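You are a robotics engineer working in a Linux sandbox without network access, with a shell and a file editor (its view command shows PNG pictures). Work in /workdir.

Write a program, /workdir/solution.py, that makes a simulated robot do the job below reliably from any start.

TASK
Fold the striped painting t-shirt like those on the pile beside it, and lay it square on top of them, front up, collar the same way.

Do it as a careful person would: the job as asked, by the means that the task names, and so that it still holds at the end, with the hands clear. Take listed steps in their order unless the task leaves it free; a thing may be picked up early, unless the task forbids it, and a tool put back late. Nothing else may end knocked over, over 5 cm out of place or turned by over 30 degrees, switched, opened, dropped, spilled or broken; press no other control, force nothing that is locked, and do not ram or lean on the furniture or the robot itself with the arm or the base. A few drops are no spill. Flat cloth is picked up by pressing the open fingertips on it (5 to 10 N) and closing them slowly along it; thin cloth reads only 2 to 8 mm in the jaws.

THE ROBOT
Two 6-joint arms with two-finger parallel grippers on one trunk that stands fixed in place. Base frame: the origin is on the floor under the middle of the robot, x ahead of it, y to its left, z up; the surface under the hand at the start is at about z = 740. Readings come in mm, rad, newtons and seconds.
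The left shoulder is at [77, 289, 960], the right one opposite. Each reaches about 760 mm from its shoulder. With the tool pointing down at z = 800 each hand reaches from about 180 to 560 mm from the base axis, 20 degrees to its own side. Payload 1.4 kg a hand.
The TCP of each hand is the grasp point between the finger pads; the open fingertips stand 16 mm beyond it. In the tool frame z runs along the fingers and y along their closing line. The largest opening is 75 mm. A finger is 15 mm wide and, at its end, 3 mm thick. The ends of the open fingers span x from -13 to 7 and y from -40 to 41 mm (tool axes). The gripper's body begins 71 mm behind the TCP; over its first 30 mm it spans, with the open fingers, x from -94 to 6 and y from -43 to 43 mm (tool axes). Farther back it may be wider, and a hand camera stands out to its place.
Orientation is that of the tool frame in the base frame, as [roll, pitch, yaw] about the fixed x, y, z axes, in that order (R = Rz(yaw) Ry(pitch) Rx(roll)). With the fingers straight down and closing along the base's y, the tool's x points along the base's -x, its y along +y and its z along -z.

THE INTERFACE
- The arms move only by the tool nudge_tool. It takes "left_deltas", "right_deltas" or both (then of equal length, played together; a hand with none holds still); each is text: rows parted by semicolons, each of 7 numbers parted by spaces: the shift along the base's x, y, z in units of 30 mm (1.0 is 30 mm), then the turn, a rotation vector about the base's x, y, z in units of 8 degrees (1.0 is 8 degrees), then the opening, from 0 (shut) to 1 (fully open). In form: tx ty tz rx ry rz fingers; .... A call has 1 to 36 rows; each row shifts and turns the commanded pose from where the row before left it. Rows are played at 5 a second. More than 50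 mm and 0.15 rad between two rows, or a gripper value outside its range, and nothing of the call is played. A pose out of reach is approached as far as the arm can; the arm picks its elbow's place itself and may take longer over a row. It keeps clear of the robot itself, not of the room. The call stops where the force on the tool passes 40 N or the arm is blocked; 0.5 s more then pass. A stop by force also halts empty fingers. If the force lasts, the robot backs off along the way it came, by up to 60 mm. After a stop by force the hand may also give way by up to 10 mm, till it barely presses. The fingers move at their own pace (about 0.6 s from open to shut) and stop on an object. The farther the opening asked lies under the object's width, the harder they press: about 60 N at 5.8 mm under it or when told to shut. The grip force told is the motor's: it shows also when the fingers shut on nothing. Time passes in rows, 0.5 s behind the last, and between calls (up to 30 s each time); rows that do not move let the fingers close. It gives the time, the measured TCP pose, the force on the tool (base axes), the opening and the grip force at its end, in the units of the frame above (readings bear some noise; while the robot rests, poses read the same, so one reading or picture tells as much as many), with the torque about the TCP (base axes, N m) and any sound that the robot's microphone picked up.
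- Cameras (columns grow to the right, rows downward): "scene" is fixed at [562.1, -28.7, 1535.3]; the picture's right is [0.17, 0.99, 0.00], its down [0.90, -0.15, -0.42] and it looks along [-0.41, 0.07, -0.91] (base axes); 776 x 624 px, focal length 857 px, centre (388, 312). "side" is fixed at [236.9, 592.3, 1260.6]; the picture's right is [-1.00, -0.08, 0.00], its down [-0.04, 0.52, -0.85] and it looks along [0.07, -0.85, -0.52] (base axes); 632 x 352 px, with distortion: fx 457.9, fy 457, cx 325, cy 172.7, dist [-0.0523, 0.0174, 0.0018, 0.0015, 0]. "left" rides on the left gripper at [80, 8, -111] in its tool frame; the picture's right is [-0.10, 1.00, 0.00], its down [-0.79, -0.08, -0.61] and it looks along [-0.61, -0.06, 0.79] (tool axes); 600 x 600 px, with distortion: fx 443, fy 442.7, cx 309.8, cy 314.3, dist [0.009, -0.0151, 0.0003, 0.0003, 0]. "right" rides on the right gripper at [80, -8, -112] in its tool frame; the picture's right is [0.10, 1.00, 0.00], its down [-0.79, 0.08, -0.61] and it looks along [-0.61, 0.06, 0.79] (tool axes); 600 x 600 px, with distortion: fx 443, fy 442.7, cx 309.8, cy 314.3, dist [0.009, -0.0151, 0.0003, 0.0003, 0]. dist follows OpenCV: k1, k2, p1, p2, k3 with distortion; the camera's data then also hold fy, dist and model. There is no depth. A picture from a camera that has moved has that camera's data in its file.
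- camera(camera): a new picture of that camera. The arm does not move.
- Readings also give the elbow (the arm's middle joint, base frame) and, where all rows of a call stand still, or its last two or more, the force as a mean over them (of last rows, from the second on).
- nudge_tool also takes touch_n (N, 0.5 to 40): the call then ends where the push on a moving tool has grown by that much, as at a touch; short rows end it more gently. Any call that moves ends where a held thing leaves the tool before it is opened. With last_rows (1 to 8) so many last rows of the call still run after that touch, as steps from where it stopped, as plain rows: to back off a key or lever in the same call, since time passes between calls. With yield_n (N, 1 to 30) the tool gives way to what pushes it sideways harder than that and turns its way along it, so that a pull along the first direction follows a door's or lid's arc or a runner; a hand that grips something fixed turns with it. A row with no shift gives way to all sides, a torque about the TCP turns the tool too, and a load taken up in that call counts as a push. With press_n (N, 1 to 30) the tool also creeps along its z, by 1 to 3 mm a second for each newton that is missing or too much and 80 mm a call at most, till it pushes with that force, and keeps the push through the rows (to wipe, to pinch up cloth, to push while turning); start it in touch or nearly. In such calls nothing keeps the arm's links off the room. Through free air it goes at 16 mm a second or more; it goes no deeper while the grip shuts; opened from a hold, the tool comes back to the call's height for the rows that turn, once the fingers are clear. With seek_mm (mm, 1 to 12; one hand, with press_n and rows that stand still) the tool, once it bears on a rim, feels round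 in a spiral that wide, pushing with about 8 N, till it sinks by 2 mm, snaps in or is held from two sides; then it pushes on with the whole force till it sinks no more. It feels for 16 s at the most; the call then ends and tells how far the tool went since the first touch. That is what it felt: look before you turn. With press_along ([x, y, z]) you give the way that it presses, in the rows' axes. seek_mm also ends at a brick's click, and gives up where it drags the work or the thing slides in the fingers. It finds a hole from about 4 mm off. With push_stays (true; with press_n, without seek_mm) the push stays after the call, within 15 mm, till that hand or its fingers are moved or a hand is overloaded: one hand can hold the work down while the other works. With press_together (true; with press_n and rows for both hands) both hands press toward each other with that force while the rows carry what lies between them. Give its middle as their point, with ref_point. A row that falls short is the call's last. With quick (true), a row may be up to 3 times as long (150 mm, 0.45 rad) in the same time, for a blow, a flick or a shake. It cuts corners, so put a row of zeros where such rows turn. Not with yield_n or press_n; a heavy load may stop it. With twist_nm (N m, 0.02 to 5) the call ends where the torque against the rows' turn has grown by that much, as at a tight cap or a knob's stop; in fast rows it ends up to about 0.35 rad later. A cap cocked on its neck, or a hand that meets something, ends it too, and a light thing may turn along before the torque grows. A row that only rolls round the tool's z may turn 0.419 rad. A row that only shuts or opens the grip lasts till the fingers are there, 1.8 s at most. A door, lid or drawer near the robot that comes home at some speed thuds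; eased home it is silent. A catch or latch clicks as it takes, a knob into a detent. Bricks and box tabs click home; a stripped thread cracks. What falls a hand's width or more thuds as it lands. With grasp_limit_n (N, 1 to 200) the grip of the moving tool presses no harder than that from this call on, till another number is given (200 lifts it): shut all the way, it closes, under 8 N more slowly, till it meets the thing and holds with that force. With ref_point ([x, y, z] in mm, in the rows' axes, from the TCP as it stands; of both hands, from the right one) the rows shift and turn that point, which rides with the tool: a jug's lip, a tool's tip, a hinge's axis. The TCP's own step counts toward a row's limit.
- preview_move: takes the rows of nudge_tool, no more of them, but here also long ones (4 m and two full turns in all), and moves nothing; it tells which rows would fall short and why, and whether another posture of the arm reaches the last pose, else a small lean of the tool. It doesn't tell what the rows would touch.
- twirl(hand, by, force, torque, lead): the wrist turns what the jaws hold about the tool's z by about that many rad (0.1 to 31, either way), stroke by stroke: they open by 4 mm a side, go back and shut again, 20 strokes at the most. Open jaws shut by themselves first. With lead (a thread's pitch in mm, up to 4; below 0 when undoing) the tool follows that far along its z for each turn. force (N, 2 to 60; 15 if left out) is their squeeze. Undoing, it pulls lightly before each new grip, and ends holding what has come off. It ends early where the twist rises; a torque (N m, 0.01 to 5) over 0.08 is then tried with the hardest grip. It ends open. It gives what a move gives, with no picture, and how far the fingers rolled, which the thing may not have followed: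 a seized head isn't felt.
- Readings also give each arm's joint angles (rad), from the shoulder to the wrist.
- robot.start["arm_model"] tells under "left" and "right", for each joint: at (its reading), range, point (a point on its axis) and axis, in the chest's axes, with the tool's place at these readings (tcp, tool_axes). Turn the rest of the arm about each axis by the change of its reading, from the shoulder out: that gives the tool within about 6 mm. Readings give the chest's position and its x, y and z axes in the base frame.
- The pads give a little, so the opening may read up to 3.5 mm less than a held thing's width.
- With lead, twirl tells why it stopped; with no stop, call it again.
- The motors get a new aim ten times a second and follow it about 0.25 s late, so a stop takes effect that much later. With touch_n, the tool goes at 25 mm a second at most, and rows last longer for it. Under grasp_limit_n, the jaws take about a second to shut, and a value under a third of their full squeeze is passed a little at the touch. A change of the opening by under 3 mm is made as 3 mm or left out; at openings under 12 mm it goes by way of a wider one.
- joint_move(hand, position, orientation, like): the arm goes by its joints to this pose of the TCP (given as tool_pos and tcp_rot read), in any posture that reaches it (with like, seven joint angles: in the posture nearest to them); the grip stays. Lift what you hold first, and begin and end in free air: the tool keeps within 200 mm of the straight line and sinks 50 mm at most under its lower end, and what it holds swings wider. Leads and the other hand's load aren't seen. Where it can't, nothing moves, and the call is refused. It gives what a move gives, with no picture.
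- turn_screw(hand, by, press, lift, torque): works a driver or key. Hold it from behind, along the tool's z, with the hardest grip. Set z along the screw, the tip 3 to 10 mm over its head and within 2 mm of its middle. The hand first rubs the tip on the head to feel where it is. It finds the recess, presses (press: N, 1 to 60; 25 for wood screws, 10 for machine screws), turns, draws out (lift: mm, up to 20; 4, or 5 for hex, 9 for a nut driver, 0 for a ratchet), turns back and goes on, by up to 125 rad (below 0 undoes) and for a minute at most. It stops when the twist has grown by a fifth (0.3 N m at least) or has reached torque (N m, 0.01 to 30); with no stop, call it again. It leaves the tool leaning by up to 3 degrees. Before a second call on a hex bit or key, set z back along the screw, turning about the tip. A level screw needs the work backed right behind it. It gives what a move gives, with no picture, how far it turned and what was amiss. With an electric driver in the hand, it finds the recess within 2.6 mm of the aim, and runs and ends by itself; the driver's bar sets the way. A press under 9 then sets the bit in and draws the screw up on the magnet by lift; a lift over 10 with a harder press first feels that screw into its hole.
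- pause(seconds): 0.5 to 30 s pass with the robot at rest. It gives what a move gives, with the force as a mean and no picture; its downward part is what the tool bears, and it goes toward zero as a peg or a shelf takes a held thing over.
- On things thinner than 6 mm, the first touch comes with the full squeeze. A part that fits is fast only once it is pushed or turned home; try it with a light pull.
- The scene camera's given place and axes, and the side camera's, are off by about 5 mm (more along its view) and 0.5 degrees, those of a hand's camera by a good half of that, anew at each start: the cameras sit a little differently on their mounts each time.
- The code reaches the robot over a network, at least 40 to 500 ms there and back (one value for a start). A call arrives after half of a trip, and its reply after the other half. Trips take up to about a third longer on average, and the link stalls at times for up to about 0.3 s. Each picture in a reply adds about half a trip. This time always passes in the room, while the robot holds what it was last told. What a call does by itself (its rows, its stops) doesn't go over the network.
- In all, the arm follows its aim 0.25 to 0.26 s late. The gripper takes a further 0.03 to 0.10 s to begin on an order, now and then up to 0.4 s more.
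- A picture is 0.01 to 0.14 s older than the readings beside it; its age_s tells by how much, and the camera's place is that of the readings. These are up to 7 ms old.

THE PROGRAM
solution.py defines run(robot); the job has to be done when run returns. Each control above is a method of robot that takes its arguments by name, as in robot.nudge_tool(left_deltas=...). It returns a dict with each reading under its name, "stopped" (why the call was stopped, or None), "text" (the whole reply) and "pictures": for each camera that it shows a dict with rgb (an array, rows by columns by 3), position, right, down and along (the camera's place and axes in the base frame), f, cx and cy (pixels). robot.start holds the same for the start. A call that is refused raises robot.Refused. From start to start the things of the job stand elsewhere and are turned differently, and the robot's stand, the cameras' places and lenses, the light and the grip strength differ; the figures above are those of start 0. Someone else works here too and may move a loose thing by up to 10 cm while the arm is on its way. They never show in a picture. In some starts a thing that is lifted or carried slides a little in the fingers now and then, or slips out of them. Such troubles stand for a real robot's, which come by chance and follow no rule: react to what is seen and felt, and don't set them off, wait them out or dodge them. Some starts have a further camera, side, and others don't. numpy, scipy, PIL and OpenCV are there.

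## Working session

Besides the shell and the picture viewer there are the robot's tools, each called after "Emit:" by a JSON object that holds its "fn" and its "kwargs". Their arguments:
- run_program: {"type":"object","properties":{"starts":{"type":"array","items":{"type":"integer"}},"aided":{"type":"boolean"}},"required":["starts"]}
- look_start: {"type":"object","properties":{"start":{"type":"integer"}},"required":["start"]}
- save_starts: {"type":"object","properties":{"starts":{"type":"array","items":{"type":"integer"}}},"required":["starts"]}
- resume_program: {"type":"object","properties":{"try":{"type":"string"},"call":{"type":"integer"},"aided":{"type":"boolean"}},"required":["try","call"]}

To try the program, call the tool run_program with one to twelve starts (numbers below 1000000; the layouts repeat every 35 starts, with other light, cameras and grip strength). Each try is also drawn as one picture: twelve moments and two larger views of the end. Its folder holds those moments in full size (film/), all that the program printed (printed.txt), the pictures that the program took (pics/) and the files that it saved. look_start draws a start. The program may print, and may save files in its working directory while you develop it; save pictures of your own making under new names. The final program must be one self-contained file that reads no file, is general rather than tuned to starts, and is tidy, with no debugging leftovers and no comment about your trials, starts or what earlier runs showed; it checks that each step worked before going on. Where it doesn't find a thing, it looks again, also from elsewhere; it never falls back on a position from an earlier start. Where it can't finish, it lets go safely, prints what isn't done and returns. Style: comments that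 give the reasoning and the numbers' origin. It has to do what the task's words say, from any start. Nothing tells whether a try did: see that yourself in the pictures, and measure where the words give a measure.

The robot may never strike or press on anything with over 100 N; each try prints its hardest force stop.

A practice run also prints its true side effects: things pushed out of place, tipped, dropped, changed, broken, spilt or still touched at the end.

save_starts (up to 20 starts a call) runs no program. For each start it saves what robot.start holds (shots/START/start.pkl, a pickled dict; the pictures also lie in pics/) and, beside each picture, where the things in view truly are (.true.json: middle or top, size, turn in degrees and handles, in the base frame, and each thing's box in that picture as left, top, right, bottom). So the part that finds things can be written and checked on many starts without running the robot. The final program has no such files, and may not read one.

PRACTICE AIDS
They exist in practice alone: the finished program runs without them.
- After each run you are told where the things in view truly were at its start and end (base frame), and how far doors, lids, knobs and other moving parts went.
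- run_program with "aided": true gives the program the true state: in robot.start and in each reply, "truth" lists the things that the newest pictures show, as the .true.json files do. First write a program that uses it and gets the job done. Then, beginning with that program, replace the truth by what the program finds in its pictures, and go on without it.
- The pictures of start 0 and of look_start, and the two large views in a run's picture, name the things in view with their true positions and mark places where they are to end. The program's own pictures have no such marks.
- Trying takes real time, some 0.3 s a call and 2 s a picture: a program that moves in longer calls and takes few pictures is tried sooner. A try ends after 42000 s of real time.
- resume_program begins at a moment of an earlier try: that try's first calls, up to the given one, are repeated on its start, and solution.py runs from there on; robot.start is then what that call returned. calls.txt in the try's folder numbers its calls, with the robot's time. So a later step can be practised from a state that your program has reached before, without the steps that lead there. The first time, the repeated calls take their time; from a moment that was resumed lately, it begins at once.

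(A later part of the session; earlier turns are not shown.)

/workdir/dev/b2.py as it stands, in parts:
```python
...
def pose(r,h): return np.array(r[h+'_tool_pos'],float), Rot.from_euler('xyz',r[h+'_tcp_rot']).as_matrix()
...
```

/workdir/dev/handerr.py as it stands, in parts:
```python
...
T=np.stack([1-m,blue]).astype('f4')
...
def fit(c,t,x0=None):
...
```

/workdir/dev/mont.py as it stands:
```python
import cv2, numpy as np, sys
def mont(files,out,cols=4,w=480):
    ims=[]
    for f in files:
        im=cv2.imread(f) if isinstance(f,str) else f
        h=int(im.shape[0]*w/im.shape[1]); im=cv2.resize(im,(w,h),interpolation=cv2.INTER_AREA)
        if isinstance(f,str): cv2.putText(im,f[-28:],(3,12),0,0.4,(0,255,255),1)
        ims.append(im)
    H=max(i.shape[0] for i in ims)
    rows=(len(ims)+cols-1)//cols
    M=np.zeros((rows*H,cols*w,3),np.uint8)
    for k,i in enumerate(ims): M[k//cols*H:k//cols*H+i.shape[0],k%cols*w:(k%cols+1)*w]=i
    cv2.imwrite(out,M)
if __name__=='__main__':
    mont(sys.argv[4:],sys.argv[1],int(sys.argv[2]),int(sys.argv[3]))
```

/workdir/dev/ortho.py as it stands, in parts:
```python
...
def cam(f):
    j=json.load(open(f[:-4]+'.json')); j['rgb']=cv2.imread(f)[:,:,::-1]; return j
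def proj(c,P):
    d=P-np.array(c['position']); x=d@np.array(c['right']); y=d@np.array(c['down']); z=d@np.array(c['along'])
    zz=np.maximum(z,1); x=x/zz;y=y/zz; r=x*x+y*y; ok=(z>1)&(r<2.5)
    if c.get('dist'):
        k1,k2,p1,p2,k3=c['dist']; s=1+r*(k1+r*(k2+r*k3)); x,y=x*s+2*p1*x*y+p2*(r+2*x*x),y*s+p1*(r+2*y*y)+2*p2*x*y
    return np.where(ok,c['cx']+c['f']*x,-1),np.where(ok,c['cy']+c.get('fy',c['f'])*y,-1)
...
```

Emit:
{"fn": "run_program", "kwargs": {"starts": [0,3,4,6,9,10,14,17,18,25,32,34], "aided": true}}

```text
start 0: the program ran to its end; ended at 35 s after 28 calls; force stops 0; side effects: none; picture: runs/011_start0/film.png
truly, at the start (base frame, mm): striped t-shirt middle [445.0, 49.0, 742.0], its own corners (two of the hem, then the upper outer ends) [[195.0, 185.0, 742.0], [236.0, -145.0, 742.0], [590.0, -187.0, 743.0], [528.0, 313.0, 743.0]], the middle of its top edge [646.0, 74.0, 742.0], 100% lying open; folded striped t-shirt middle [330.0, -425.0, 771.0], turned -89.0 degrees; folded striped t-shirt middle [340.0, -421.0, 750.0], turned -91.0 degrees
truly, at the end (base frame, mm): striped t-shirt middle [445.0, 49.0, 742.0], its own corners (two of the hem, then the upper outer ends) [[195.0, 185.0, 742.0], [236.0, -145.0, 742.0], [590.0, -187.0, 743.0], [528.0, 313.0, 743.0]], the middle of its top edge [646.0, 74.0, 742.0], 100% lying open; folded striped t-shirt middle [330.0, -425.0, 771.0], turned -89.0 degrees; folded striped t-shirt middle [340.0, -421.0, 750.0], turned -91.0 degrees

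start 3: the program ran to its end; ended at 31 s after 28 calls; force stops 0; side effects: none; picture: runs/011_start3/film.png
truly, at the start (base frame, mm): striped t-shirt middle [484.0, -62.0, 742.0], its own corners (two of the hem, then the upper outer ends) [[239.0, 83.0, 742.0], [268.0, -249.0, 742.0], [621.0, -304.0, 743.0], [576.0, 199.0, 743.0]], the middle of its top edge [686.0, -44.0, 742.0], 100% lying open
truly, at the end (base frame, mm): striped t-shirt middle [484.0, -62.0, 742.0], its own corners (two of the hem, then the upper outer ends) [[239.0, 83.0, 742.0], [268.0, -249.0, 742.0], [621.0, -304.0, 743.0], [576.0, 199.0, 743.0]], the middle of its top edge [686.0, -44.0, 742.0], 100% lying open; folded striped t-shirt middle [380.0, -475.0, 771.0], turned -89.0 degrees; folded striped t-shirt middle [390.0, -471.0, 750.0], turned -91.0 degrees

start 4: the program ran to its end; ended at 34 s after 28 calls; force stops 0; side effects: none; picture: runs/011_start4/film.png
truly, at the start (base frame, mm): striped t-shirt middle [473.0, 106.0, 742.0], its own corners (two of the hem, then the upper outer ends) [[222.0, 242.0, 742.0], [265.0, -89.0, 742.0], [619.0, -130.0, 743.0], [555.0, 371.0, 743.0]], the middle of its top edge [674.0, 132.0, 742.0], 100% lying open; folded striped t-shirt middle [330.0, -375.0, 771.0], turned -89.0 degrees; folded striped t-shirt middle [340.0, -371.0, 750.0], turned -91.0 degrees
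truly, at the end (base frame, mm): striped t-shirt middle [473.0, 106.0, 742.0], its own corners (two of the hem, then the upper outer ends) [[222.0, 242.0, 742.0], [265.0, -89.0, 742.0], [619.0, -130.0, 743.0], [555.0, 371.0, 743.0]], the middle of its top edge [674.0, 132.0, 742.0], 100% lying open; folded striped t-shirt middle [330.0, -375.0, 771.0], turned -89.0 degrees; folded striped t-shirt middle [340.0, -371.0, 750.0], turned -91.0 degrees

start 6: the program ran to its end; ended at 39 s after 28 calls; force stops 0; side effects: none; picture: runs/011_start6/film.png
truly, at the start (base frame, mm): striped t-shirt middle [442.0, 68.0, 742.0], its own corners (two of the hem, then the upper outer ends) [[208.0, 232.0, 742.0], [213.0, -101.0, 742.0], [560.0, -183.0, 743.0], [554.0, 322.0, 743.0]], the middle of its top edge [645.0, 71.0, 742.0], 100% lying open; folded striped t-shirt middle [330.0, -325.0, 771.0], turned -89.0 degrees; folded striped t-shirt middle [340.0, -321.0, 750.0], turned -91.0 degrees
truly, at the end (base frame, mm): striped t-shirt middle [442.0, 68.0, 742.0], its own corners (two of the hem, then the upper outer ends) [[208.0, 232.0, 742.0], [213.0, -101.0, 742.0], [560.0, -183.0, 743.0], [554.0, 322.0, 743.0]], the middle of its top edge [645.0, 71.0, 742.0], 100% lying open; folded striped t-shirt middle [330.0, -325.0, 771.0], turned -89.0 degrees; folded striped t-shirt middle [340.0, -321.0, 750.0], turned -91.0 degrees

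start 9: the program ran to its end; ended at 40 s after 28 calls; force stops 0; side effects: none; picture: runs/011_start9/film.png
truly, at the start (base frame, mm): striped t-shirt middle [528.0, 93.0, 742.0], its own corners (two of the hem, then the upper outer ends) [[302.0, 267.0, 742.0], [291.0, -66.0, 742.0], [635.0, -163.0, 743.0], [651.0, 342.0, 743.0]], the middle of its top edge [731.0, 87.0, 742.0], 100% lying open; folded striped t-shirt middle [430.0, -325.0, 771.0], turned -89.0 degrees; folded striped t-shirt middle [440.0, -320.0, 750.0], turned -91.0 degrees
truly, at the end (base frame, mm): striped t-shirt middle [528.0, 93.0, 742.0], its own corners (two of the hem, then the upper outer ends) [[302.0, 267.0, 742.0], [291.0, -66.0, 742.0], [635.0, -163.0, 743.0], [651.0, 342.0, 743.0]], the middle of its top edge [731.0, 87.0, 742.0], 100% lying open; folded striped t-shirt middle [430.0, -325.0, 771.0], turned -89.0 degrees; folded striped t-shirt middle [440.0, -320.0, 750.0], turned -91.0 degrees

start 10: the program ran to its end; ended at 32 s after 28 calls; force stops 0; side effects: none; picture: runs/011_start10/film.png
truly, at the start (base frame, mm): striped t-shirt middle [509.0, -4.0, 742.0], its own corners (two of the hem, then the upper outer ends) [[289.0, 177.0, 742.0], [267.0, -155.0, 742.0], [606.0, -264.0, 743.0], [641.0, 240.0, 743.0]], the middle of its top edge [712.0, -18.0, 742.0], 100% lying open; folded striped t-shirt middle [380.0, -475.0, 771.0], turned -89.0 degrees; folded striped t-shirt middle [390.0, -471.0, 750.0], turned -91.0 degrees
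truly, at the end (base frame, mm): striped t-shirt middle [509.0, -4.0, 742.0], its own corners (two of the hem, then the upper outer ends) [[289.0, 177.0, 742.0], [267.0, -155.0, 742.0], [606.0, -264.0, 743.0], [641.0, 240.0, 743.0]], the middle of its top edge [712.0, -18.0, 742.0], 100% lying open; folded striped t-shirt middle [380.0, -475.0, 771.0], turned -89.0 degrees; folded striped t-shirt middle [390.0, -471.0, 750.0], turned -91.0 degrees

start 14: the program ran to its end; ended at 37 s after 28 calls; force stops 0; side effects: none; picture: runs/011_start14/film.png
truly, at the start (base frame, mm): striped t-shirt middle [487.0, 74.0, 742.0], its own corners (two of the hem, then the upper outer ends) [[284.0, 275.0, 742.0], [232.0, -54.0, 742.0], [561.0, -193.0, 743.0], [638.0, 305.0, 741.0]], the middle of its top edge [687.0, 42.0, 742.0], 100% lying open; folded striped t-shirt middle [380.0, -375.0, 771.0], turned -89.0 degrees; folded striped t-shirt middle [390.0, -371.0, 750.0], turned -91.0 degrees
truly, at the end (base frame, mm): striped t-shirt middle [487.0, 74.0, 742.0], its own corners (two of the hem, then the upper outer ends) [[284.0, 275.0, 742.0], [232.0, -54.0, 742.0], [561.0, -193.0, 743.0], [638.0, 305.0, 741.0]], the middle of its top edge [687.0, 42.0, 742.0], 100% lying open; folded striped t-shirt middle [380.0, -375.0, 771.0], turned -89.0 degrees; folded striped t-shirt middle [390.0, -371.0, 750.0], turned -91.0 degrees

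start 17: the program ran to its end; ended at 35 s after 28 calls; force stops 0; side effects: none; picture: runs/011_start17/film.png
truly, at the start (base frame, mm): striped t-shirt middle [438.0, 120.0, 742.0], its own corners (two of the hem, then the upper outer ends) [[170.0, 219.0, 742.0], [259.0, -102.0, 742.0], [616.0, -93.0, 743.0], [481.0, 394.0, 743.0]], the middle of its top edge [633.0, 174.0, 742.0], 100% lying open; folded striped t-shirt middle [330.0, -325.0, 771.0], turned -89.0 degrees; folded striped t-shirt middle [340.0, -321.0, 750.0], turned -91.0 degrees
truly, at the end (base frame, mm): striped t-shirt middle [438.0, 120.0, 742.0], its own corners (two of the hem, then the upper outer ends) [[170.0, 219.0, 742.0], [259.0, -102.0, 742.0], [616.0, -93.0, 743.0], [481.0, 394.0, 743.0]], the middle of its top edge [633.0, 174.0, 742.0], 100% lying open; folded striped t-shirt middle [330.0, -325.0, 771.0], turned -89.0 degrees; folded striped t-shirt middle [340.0, -321.0, 750.0], turned -91.0 degrees

start 18: the program ran to its end; ended at 39 s after 28 calls; force stops 0; side effects: none; picture: runs/011_start18/film.png
truly, at the start (base frame, mm): striped t-shirt middle [493.0, -70.0, 742.0], its own corners (two of the hem, then the upper outer ends) [[330.0, 164.0, 742.0], [219.0, -150.0, 742.0], [517.0, -346.0, 743.0], [685.0, 130.0, 743.0]], the middle of its top edge [684.0, -137.0, 742.0], 100% lying open; folded striped t-shirt middle [380.0, -525.0, 771.0], turned -89.0 degrees; folded striped t-shirt middle [390.0, -521.0, 750.0], turned -91.0 degrees
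truly, at the end (base frame, mm): striped t-shirt middle [493.0, -70.0, 742.0], its own corners (two of the hem, then the upper outer ends) [[330.0, 164.0, 742.0], [219.0, -150.0, 742.0], [517.0, -346.0, 743.0], [685.0, 130.0, 743.0]], the middle of its top edge [684.0, -137.0, 742.0], 100% lying open; folded striped t-shirt middle [380.0, -525.0, 771.0], turned -89.0 degrees; folded striped t-shirt middle [390.0, -521.0, 750.0], turned -91.0 degrees

start 25: the program ran to its end; ended at 37 s after 28 calls; force stops 0; side effects: none; picture: runs/011_start25/film.png
truly, at the start (base frame, mm): striped t-shirt middle [444.0, 118.0, 742.0], its own corners (two of the hem, then the upper outer ends) [[250.0, 326.0, 742.0], [184.0, 0.0, 742.0], [507.0, -152.0, 743.0], [606.0, 343.0, 743.0]], the middle of its top edge [643.0, 78.0, 742.0], 100% lying open; folded striped t-shirt middle [330.0, -375.0, 771.0], turned -89.0 degrees; folded striped t-shirt middle [340.0, -371.0, 750.0], turned -91.0 degrees
truly, at the end (base frame, mm): striped t-shirt middle [444.0, 118.0, 742.0], its own corners (two of the hem, then the upper outer ends) [[250.0, 326.0, 742.0], [184.0, 0.0, 742.0], [507.0, -152.0, 743.0], [606.0, 343.0, 743.0]], the middle of its top edge [643.0, 78.0, 742.0], 100% lying open; folded striped t-shirt middle [330.0, -375.0, 771.0], turned -89.0 degrees; folded striped t-shirt middle [340.0, -371.0, 750.0], turned -91.0 degrees

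start 32: the program ran to its end; ended at 31 s after 28 calls; force stops 0; side effects: none; picture: runs/011_start32/film.png
truly, at the start (base frame, mm): striped t-shirt middle [435.0, -88.0, 742.0], its own corners (two of the hem, then the upper outer ends) [[236.0, 116.0, 742.0], [178.0, -212.0, 742.0], [505.0, -356.0, 743.0], [592.0, 141.0, 743.0]], the middle of its top edge [635.0, -123.0, 742.0], 100% lying open; folded striped t-shirt middle [330.0, -525.0, 771.0], turned -89.0 degrees; folded striped t-shirt middle [340.0, -521.0, 750.0], turned -91.0 degrees
truly, at the end (base frame, mm): striped t-shirt middle [435.0, -88.0, 742.0], its own corners (two of the hem, then the upper outer ends) [[236.0, 116.0, 742.0], [178.0, -212.0, 742.0], [505.0, -356.0, 743.0], [592.0, 141.0, 743.0]], the middle of its top edge [635.0, -123.0, 742.0], 100% lying open; folded striped t-shirt middle [330.0, -525.0, 771.0], turned -89.0 degrees; folded striped t-shirt middle [340.0, -521.0, 750.0], turned -91.0 degrees

start 34: the program ran to its end; ended at 31 s after 28 calls; force stops 0; side effects: none; picture: runs/011_start34/film.png
truly, at the start (base frame, mm): striped t-shirt middle [451.0, 79.0, 742.0], its own corners (two of the hem, then the upper outer ends) [[191.0, 198.0, 742.0], [256.0, -129.0, 742.0], [613.0, -146.0, 743.0], [514.0, 349.0, 743.0]], the middle of its top edge [650.0, 119.0, 742.0], 100% lying open; folded striped t-shirt middle [330.0, -375.0, 771.0], turned -89.0 degrees; folded striped t-shirt middle [340.0, -371.0, 750.0], turned -91.0 degrees
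truly, at the end (base frame, mm): striped t-shirt middle [451.0, 79.0, 742.0], its own corners (two of the hem, then the upper outer ends) [[191.0, 198.0, 742.0], [256.0, -129.0, 742.0], [613.0, -146.0, 743.0], [514.0, 349.0, 743.0]], the middle of its top edge [650.0, 119.0, 742.0], 100% lying open; folded striped t-shirt middle [330.0, -375.0, 771.0], turned -89.0 degrees; folded striped t-shirt middle [340.0, -371.0, 750.0], turned -91.0 degrees
```

```bash
cd /workdir; cat > dev/handerr2.py <<'E'
import sys; sys.path.insert(0,'dev')
from handerr import *
exec(open('dev/k2.py').read())
res={}
for s in map(int,sys.argv[1].split(',')):
    d=f'runs/011_start{s}'; rd=pickle.load(open(d+'/reads.pkl','rb')); t=[t for t in json.load(open(f'shots/{s}/pics/000_scene.true.json'))['things'] if 'corners' in t][0]
    rd=[pickle.load(open(f'shots/{s}/start.pkl','rb'))]+rd
    for h in H:
        for i,f in enumerate(sorted(glob.glob(d+f'/pics/*_{h}.png'))[:7]):
            c=cam(f); x,e=fit(c,t); p,R=pose(rd[i],h); res[s,h,i]=(x,e,p,R,{k:np.array(c[k]) for k in('position','right','down','along')})
pickle.dump(res,open('/tmp/he%s.pkl'%sys.argv[2],'wb'))
E
export OMP_NUM_THREADS=1; python3 dev/handerr2.py 0,3,4,6,9,10 a & python3 dev/handerr2.py 14,17,18,25,32,34 b; wait
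cat > /tmp/t.py <<'E'
exec(open('dev/k2.py').read())
res={**pickle.load(open('/tmp/hea.pkl','rb')),**pickle.load(open('/tmp/heb.pkl','rb'))}
for (s,h,i),(x,e,p,R,c) in res.items():
    if s>6: break
    tip=p+16*R[:,2]; d=tip-c['position']; te=x[3:]+Rot.from_rotvec(np.radians(x[:3])).apply(d)-d
    print(s,h[0],i,'base',x[:3],te,' tool',R.T@x[:3],R.T@te,round(e,2))
E
python3 /tmp/t.py; python3 dev/mont.py /tmp/m.png 7 280 $(ls runs/011_start6/pics/*left.png | head -7) $(ls runs/011_start6/pics/*right.png) $(ls runs/011_start6/pics/*scene.png) $(ls runs/011_start9/pics/*right.png | tail -3) $(ls runs/011_start9/pics/*scene.png | tail -1) runs/011_start32/pics/*right.png
```

```text
Traceback (most recent call last):
  File "/workdir/dev/handerr2.py", line 10, in <module>
    c=cam(f); x,e=fit(c,t); p,R=pose(rd[i],h); res[s,h,i]=(x,e,p,R,{k:np.array(c[k]) for k in('position','right','down','along')})
                                ^^^^
NameError: name 'pose' is not defined
Traceback (most recent call last):
  File "/workdir/dev/handerr2.py", line 10, in <module>
    c=cam(f); x,e=fit(c,t); p,R=pose(rd[i],h); res[s,h,i]=(x,e,p,R,{k:np.array(c[k]) for k in('position','right','down','along')})
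                                ^^^^
NameError: name 'pose' is not defined
Traceback (most recent call last):
  File "/tmp/t.py", line 2, in <module>
    res={**pickle.load(open('/tmp/hea.pkl','rb')),**pickle.load(open('/tmp/heb.pkl','rb'))}
                       ~~~~^^^^^^^^^^^^^^^^^^^^^
FileNotFoundError: [Errno 2] No such file or directory: '/tmp/hea.pkl'
```

View /tmp/m.png

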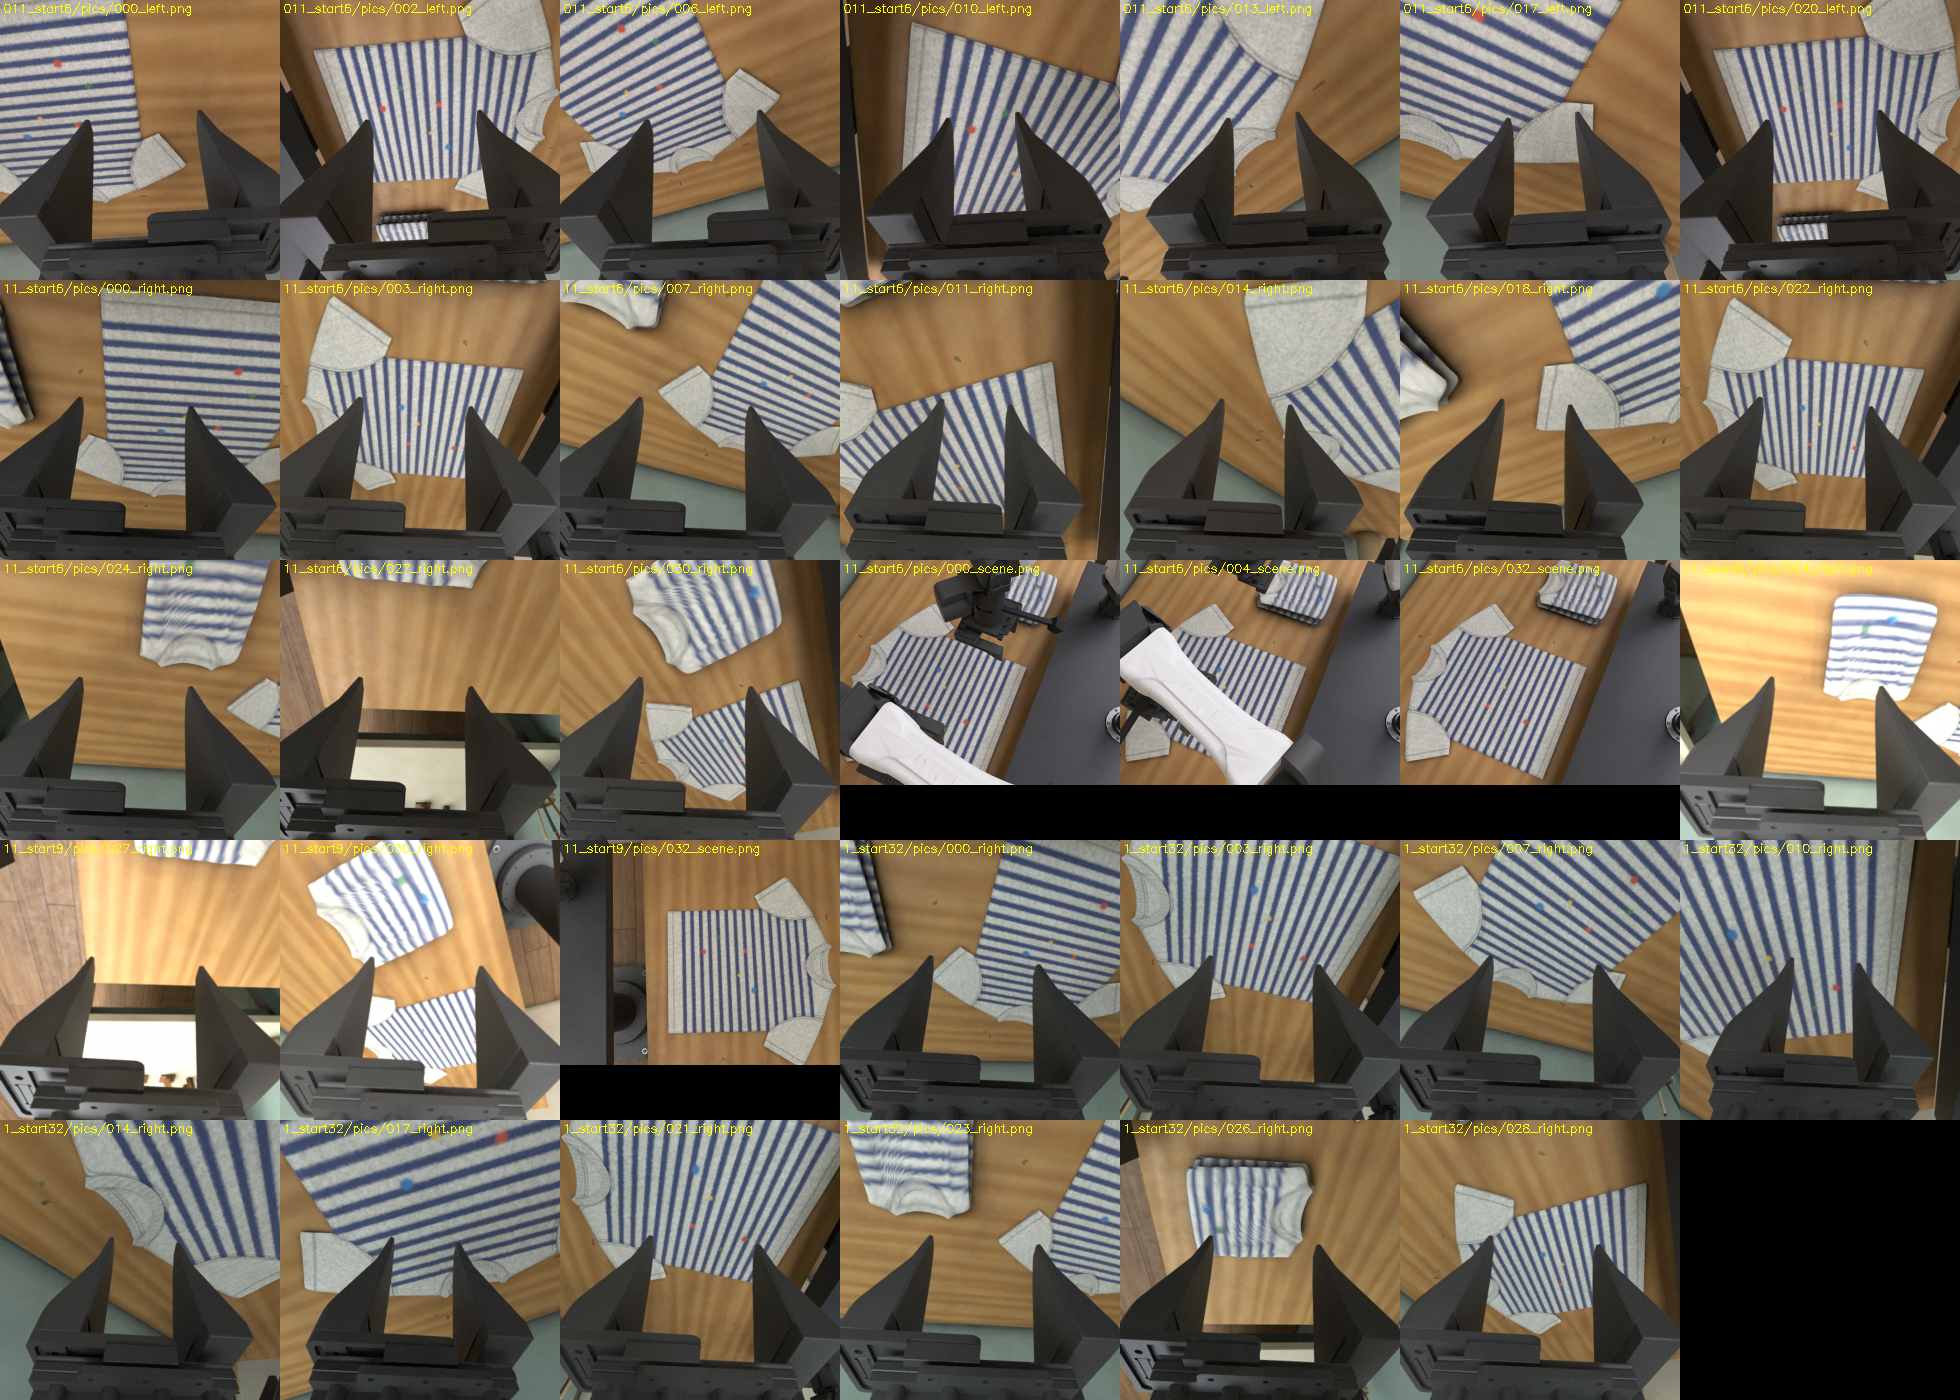

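```bash
cd /workdir; sed -i "s/^res={}/res={}\ndef pose(r,h): return np.array(r[h+'_tool_pos'],float), Rot.from_euler('xyz',r[h+'_tcp_rot']).as_matrix()/" dev/handerr2.py; export OMP_NUM_THREADS=1; python3 dev/handerr2.py 0,3,4,6,9,10 a & python3 dev/handerr2.py 14,17,18,25,32,34 b; wait; python3 /tmp/t.py
```

```text
0 l 0 base [ 0.  -3.4 -2.5] [-2.5 -3.   3.1]  tool [-0.1 -3.4  2.6] [ 2.5 -3.  -3.1] 0.05
0 l 1 base [ 0.3 -3.3 -2.6] [ 1.4 -4.8  6. ]  tool [-3.3  0.2  2.6] [-4.8  1.6 -5.9] 0.05
0 l 2 base [ 0.8 -3.2 -2.5] [-0.7 -0.4  5.3]  tool [-1.7 -2.8  2.7] [ 0.  -0.6 -5.3] 0.06
0 l 3 base [ 0.4 -3.6 -2.1] [ 0.9 -4.9  4.6]  tool [-3.5 -0.9  2.1] [-4.9 -0.9 -4.6] 0.05
0 l 4 base [ 1.4 -3.6 -2.2] [-2.5 -4.9  5. ]  tool [-3.1 -1.8  2.6] [-2.7 -4.6 -5.2] 0.05
0 l 5 base [ 1.2 -3.  -2.5] [-3.4  0.1  4.5]  tool [ 0.8 -2.9  2.8] [ 2.3  1.2 -5. ] 0.06
0 l 6 base [ 0.3 -3.3 -2.3] [ 2.1 -3.4  5.8]  tool [-3.3  0.2  2.3] [-3.4  2.3 -5.7] 0.05
0 r 0 base [ 0.7 -1.5  4.3] [-0.7  1.9  0.3]  tool [-0.7 -1.5 -4.3] [ 0.7  1.9 -0.3] 0.05
0 r 1 base [ 0.5 -1.6  4.3] [2.6 6.3 0.8]  tool [ 1.5 -0.7 -4.3] [-6.3 -2.7 -0.5] 0.05
0 r 2 base [-0.3 -1.9  4.2] [0.1 3.2 0.7]  tool [ 0.5 -1.6 -4.3] [-1.2  3.  -0.6] 0.05
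0 r 3 base [ 0.6 -1.6  4. ] [3.  5.  0.5]  tool [ 1.3 -1.1 -4. ] [-5.7 -1.1 -0.5] 0.05
0 r 4 base [-0.2 -1.9  4.2] [ 2.   3.3 -1.4]  tool [ 0.5 -1.8 -4.3] [-3.3  1.1  2.1] 0.05
0 r 5 base [-0.4 -1.7  4.4] [-1.7  0.8  0.1]  tool [-1.  -1.1 -4.5] [ 1.8 -0.2 -0.3] 0.04
0 r 6 base [ 0.6 -1.7  4. ] [3.1 4.7 0.2]  tool [ 1.6 -0.8 -4. ] [-4.7 -3.1  0.1] 0.05
3 l 0 base [0.4 2.9 1.5] [0.4 5.2 1.1]  tool [-0.4  2.9 -1.4] [-0.4  5.2 -1.1] 0.05
3 l 1 base [-0.7  3.1  1.4] [-2.3  0.7 -3.6]  tool [ 3.1 -0.6 -1.4] [ 0.8 -2.4  3.5] 0.05
3 l 2 base [-0.7  3.   1.1] [-2.5 -0.2  0.1]  tool [ 1.6  2.6 -1.3] [ 2.3 -1.  -0.3] 0.05
3 l 3 base [0.7 3.1 2.1] [-1.2  2.5  1.3]  tool [ 2.6  1.7 -2.1] [ 2.8 -0.3 -1.3] 0.04
3 l 4 base [-3.1  3.9  0.7] [ -1.8   5.4 -11.5]  tool [ 4.8  0.6 -1.5] [ 7.1  1.2 10.6] 0.05
3 l 5 base [-1.3  3.3  0.8] [-2.   4.  -0.8]  tool [-0.6  3.4 -1.1] [-0.2  4.6  0.2] 0.05
3 l 6 base [-0.8  3.1  1.7] [-2.   2.6 -3.9]  tool [ 3.1 -0.7 -1.7] [ 2.6 -2.1  3.8] 0.05
3 r 0 base [0.1 2.  2.9] [-0.2 -5.3 -4.9]  tool [-0.1  2.1 -2.9] [ 0.3 -5.3  4.8] 0.04
3 r 1 base [0.9 2.5 3.2] [ 1.4  0.3 -7.4]  tool [-2.6 -1.1 -3.1] [-0.2 -0.9  7.5] 0.05
3 r 2 base [1.  2.1 3.3] [ 0.3 -2.8 -5.2]  tool [-2.   1.6 -3.1] [ 1.2 -2.8  5.1] 0.05
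3 r 3 base [0.7 2.7 2.8] [ 2.8 -5.6 -5.7]  tool [-2.7  0.3 -2.7] [ 4.3 -4.6  5.7] 0.07
3 r 4 base [0.4 1.7 3.4] [ 2.1 -2.9 -9.5]  tool [-2.3  0.5 -3. ] [ 3.  -2.3  9.4] 0.05
3 r 5 base [0.6 2.  3.2] [-1.4 -5.1 -5.8]  tool [ 0.1  2.4 -2.9] [-0.8 -5.8  5.2] 0.06
3 r 6 base [0.9 2.6 2.9] [ 2.2 -0.8 -7.8]  tool [-2.6 -1.1 -2.8] [ 0.9 -1.7  7.9] 0.05
4 l 0 base [ 2.4  0.4 -0.7] [2.  2.1 0.4]  tool [-2.3  0.4  0.7] [-2.   2.1 -0.4] 0.06
4 l 1 base [ 2.4  0.2 -0.6] [1.4 3.6 1.1]  tool [0.2 2.4 0.7] [ 3.6  1.5 -1. ] 0.05
4 l 2 base [ 2.   0.5 -0.9] [ 0.4  2.5 -0.4]  tool [-1.6  1.2  1. ] [0.5 2.5 0.4] 0.05
4 l 3 base [ 2.9 -0.5 -0.5] [2.8 4.1 0.1]  tool [-1.5  2.6  0.5] [ 2.9  4.  -0.1] 0.1
4 l 4 base [ 2.2  0.9 -0.6] [-0.2  1.2 -2.2]  tool [-0.8  2.1  1. ] [1.4 0.4 2. ] 0.08
4 l 5 base [ 2.4  0.7 -0.7] [ 0.6  1.8 -1.8]  tool [-2.3 -0.4  1.1] [-1.2  1.4  1.8] 0.06
4 l 6 base [ 2.4  0.2 -0.6] [1.6 3.8 0.9]  tool [0.2 2.3 0.6] [ 3.8  1.7 -0.8] 0.06
4 r 0 base [-2.7  0.6  5.4] [ 5.3 -6.6 -4.5]  tool [ 2.7  0.6 -5.4] [-5.3 -6.6  4.5] 0.05
4 r 1 base [-2.3  0.9  5.5] [ 4.3  0.  -5.9]  tool [-0.9  2.  -5.6] [ 0.1 -4.   6.1] 0.04
4 r 2 base [-2.8  1.   5.4] [ 3.4 -2.1 -4.1]  tool [ 1.7  1.9 -5.6] [-2.  -3.1  4.3] 0.04
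4 r 3 base [-3.4  0.2  5. ] [ 6.2 -2.2 -3.1]  tool [ 1.   3.3 -5. ] [-0.1 -6.6  3.1] 0.04
4 r 4 base [-2.5  1.5  5.4] [ 4.7 -0.3 -9.3]  tool [-0.7  2.1 -5.7] [-0.7 -2.4 10.1] 0.05
4 r 5 base [-2.5  1.1  5.4] [ 0.6 -5.3 -7.9]  tool [ 2.1  0.5 -5.6] [-2.3 -5.4  7.5] 0.05
4 r 6 base [-2.2  0.9  5.2] [ 5.2 -1.8 -6.1]  tool [-1.   1.9 -5.3] [ 1.9 -4.9  6.3] 0.04
6 l 0 base [1.1 1.8 1.4] [6.5 2.9 0.6]  tool [-1.1  1.8 -1.4] [-6.5  2.9 -0.6] 0.05
6 l 1 base [1.2 1.5 1.6] [ 0.7  0.7 -1.1]  tool [ 1.5  1.2 -1.6] [0.7 0.7 1.1] 0.06
6 l 2 base [0.9 1.9 1.2] [ 4.9  2.8 -0.2]  tool [-0.3  2.1 -1.2] [-3.6  4.3  0.6] 0.06
6 l 3 base [2.  0.9 1.6] [ 3.4  1.1 -0.8]  tool [ 0.1  2.2 -1.6] [-0.2  3.6  0.8] 0.06
6 l 4 base [0.2 1.6 1.3] [ 2.4 -1.7 -3. ]  tool [ 0.8  1.4 -1.3] [-2.4  0.1  3.5] 0.06
6 l 5 base [1.  2.1 1.3] [ 4.6  6.9 -1.1]  tool [-2.   1.2 -1.2] [-7.2  3.9  1.5] 0.06
6 l 6 base [1.1 1.6 1.5] [ 1.   0.6 -0.8]  tool [ 1.6  1.2 -1.5] [0.6 1.  0.8] 0.06
6 r 0 base [-0.5  0.4 -1.1] [ 0.3  4.  -1.7]  tool [0.5 0.4 1.1] [-0.3  4.   1.7] 0.05
6 r 1 base [ 0.   0.8 -1. ] [-8.3 -1.4 -3. ]  tool [-0.8  0.1  1.1] [1.5 8.5 2.4] 0.04
6 r 2 base [ 0.   0.9 -1. ] [-3.5  6.7 -0.9]  tool [-0.2  0.8  1. ] [1.1 7.5 0.8] 0.05
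6 r 3 base [-0.6  0.7 -1.4] [-6.3 -0.4 -0.6]  tool [-0.5  0.8  1.4] [2.6 5.7 0.6] 0.04
6 r 4 base [ 1.   1.8 -0.8] [-4.5  2.1 -6.6]  tool [-1.7  0.7  1.2] [3.2 5.4 5.4] 0.05
6 r 5 base [ 0.5  0.6 -0.7] [ 2.1  3.9 -1.5]  tool [-0.1  0.7  0.8] [0.3 4.2 2.1] 0.04
6 r 6 base [ 0.1  0.9 -1.3] [-7.8 -2.8 -2.9]  tool [-0.9  0.   1.3] [2.9 8.  2.4] 0.04
```

```bash
cd /workdir
cat > /tmp/t.py <<'E'
import sys,pickle; sys.path.insert(0,'dev')
from ortho import *
from scipy.spatial.transform import Rotation as Rot
Y,Zz=np.meshgrid(np.arange(-100,100,.25),np.arange(40,-90,-.25)); out=[]
for h in('left','right'):
  acc=0;n=0
  for s in range(35):
    st=pickle.load(open(f'shots/{s}/start.pkl','rb')); c=st['pictures'][h]; c['dist']=list(c['dist']); R=Rot.from_euler('xyz',st[h+'_tcp_rot']).as_matrix()
    P=st[h+'_tool_pos']+np.dstack([0*Y,Y,Zz])@R.T; u,v=proj(c,P); im=cv2.remap(c['rgb'],u.astype('f4'),v.astype('f4'),1).astype('f4')
    w=(im[...,0]-im[...,2])/(im.sum(2)+1); br=np.median(im.sum(2)[w>.16]); acc=acc+((im.sum(2)<.6*br)&(abs(w)<.12))
    if s<4: print(((c['position']-st[h+'_tool_pos'])@R).round(1),c['f'])
  im=cv2.cvtColor(np.uint8(np.clip(acc/35,0,1)**.5*255),cv2.COLOR_GRAY2BGR)
  for y in range(-100,100,20):
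    for z in range(-80,41,20): cv2.circle(im,((y+100)*4,(40-z)*4),2,(0,0,255),-1)
  out.append(im)
cv2.imwrite('/tmp/m.png',np.hstack(out))
E
python3 /tmp/t.py
```

```text
[  79.6    6.8 -111.5] 443.0
[  79.1    8.2 -111.9] 443.0
[  78.7    8.4 -111.9] 443.0
[  79.5    8.5 -111.8] 443.0
[  80.1   -7.8 -110.8] 443.0
[  80.4   -7.6 -110.6] 443.0
[  80.2   -7.8 -110.5] 443.0
[  80.5   -8.  -111. ] 443.0
```

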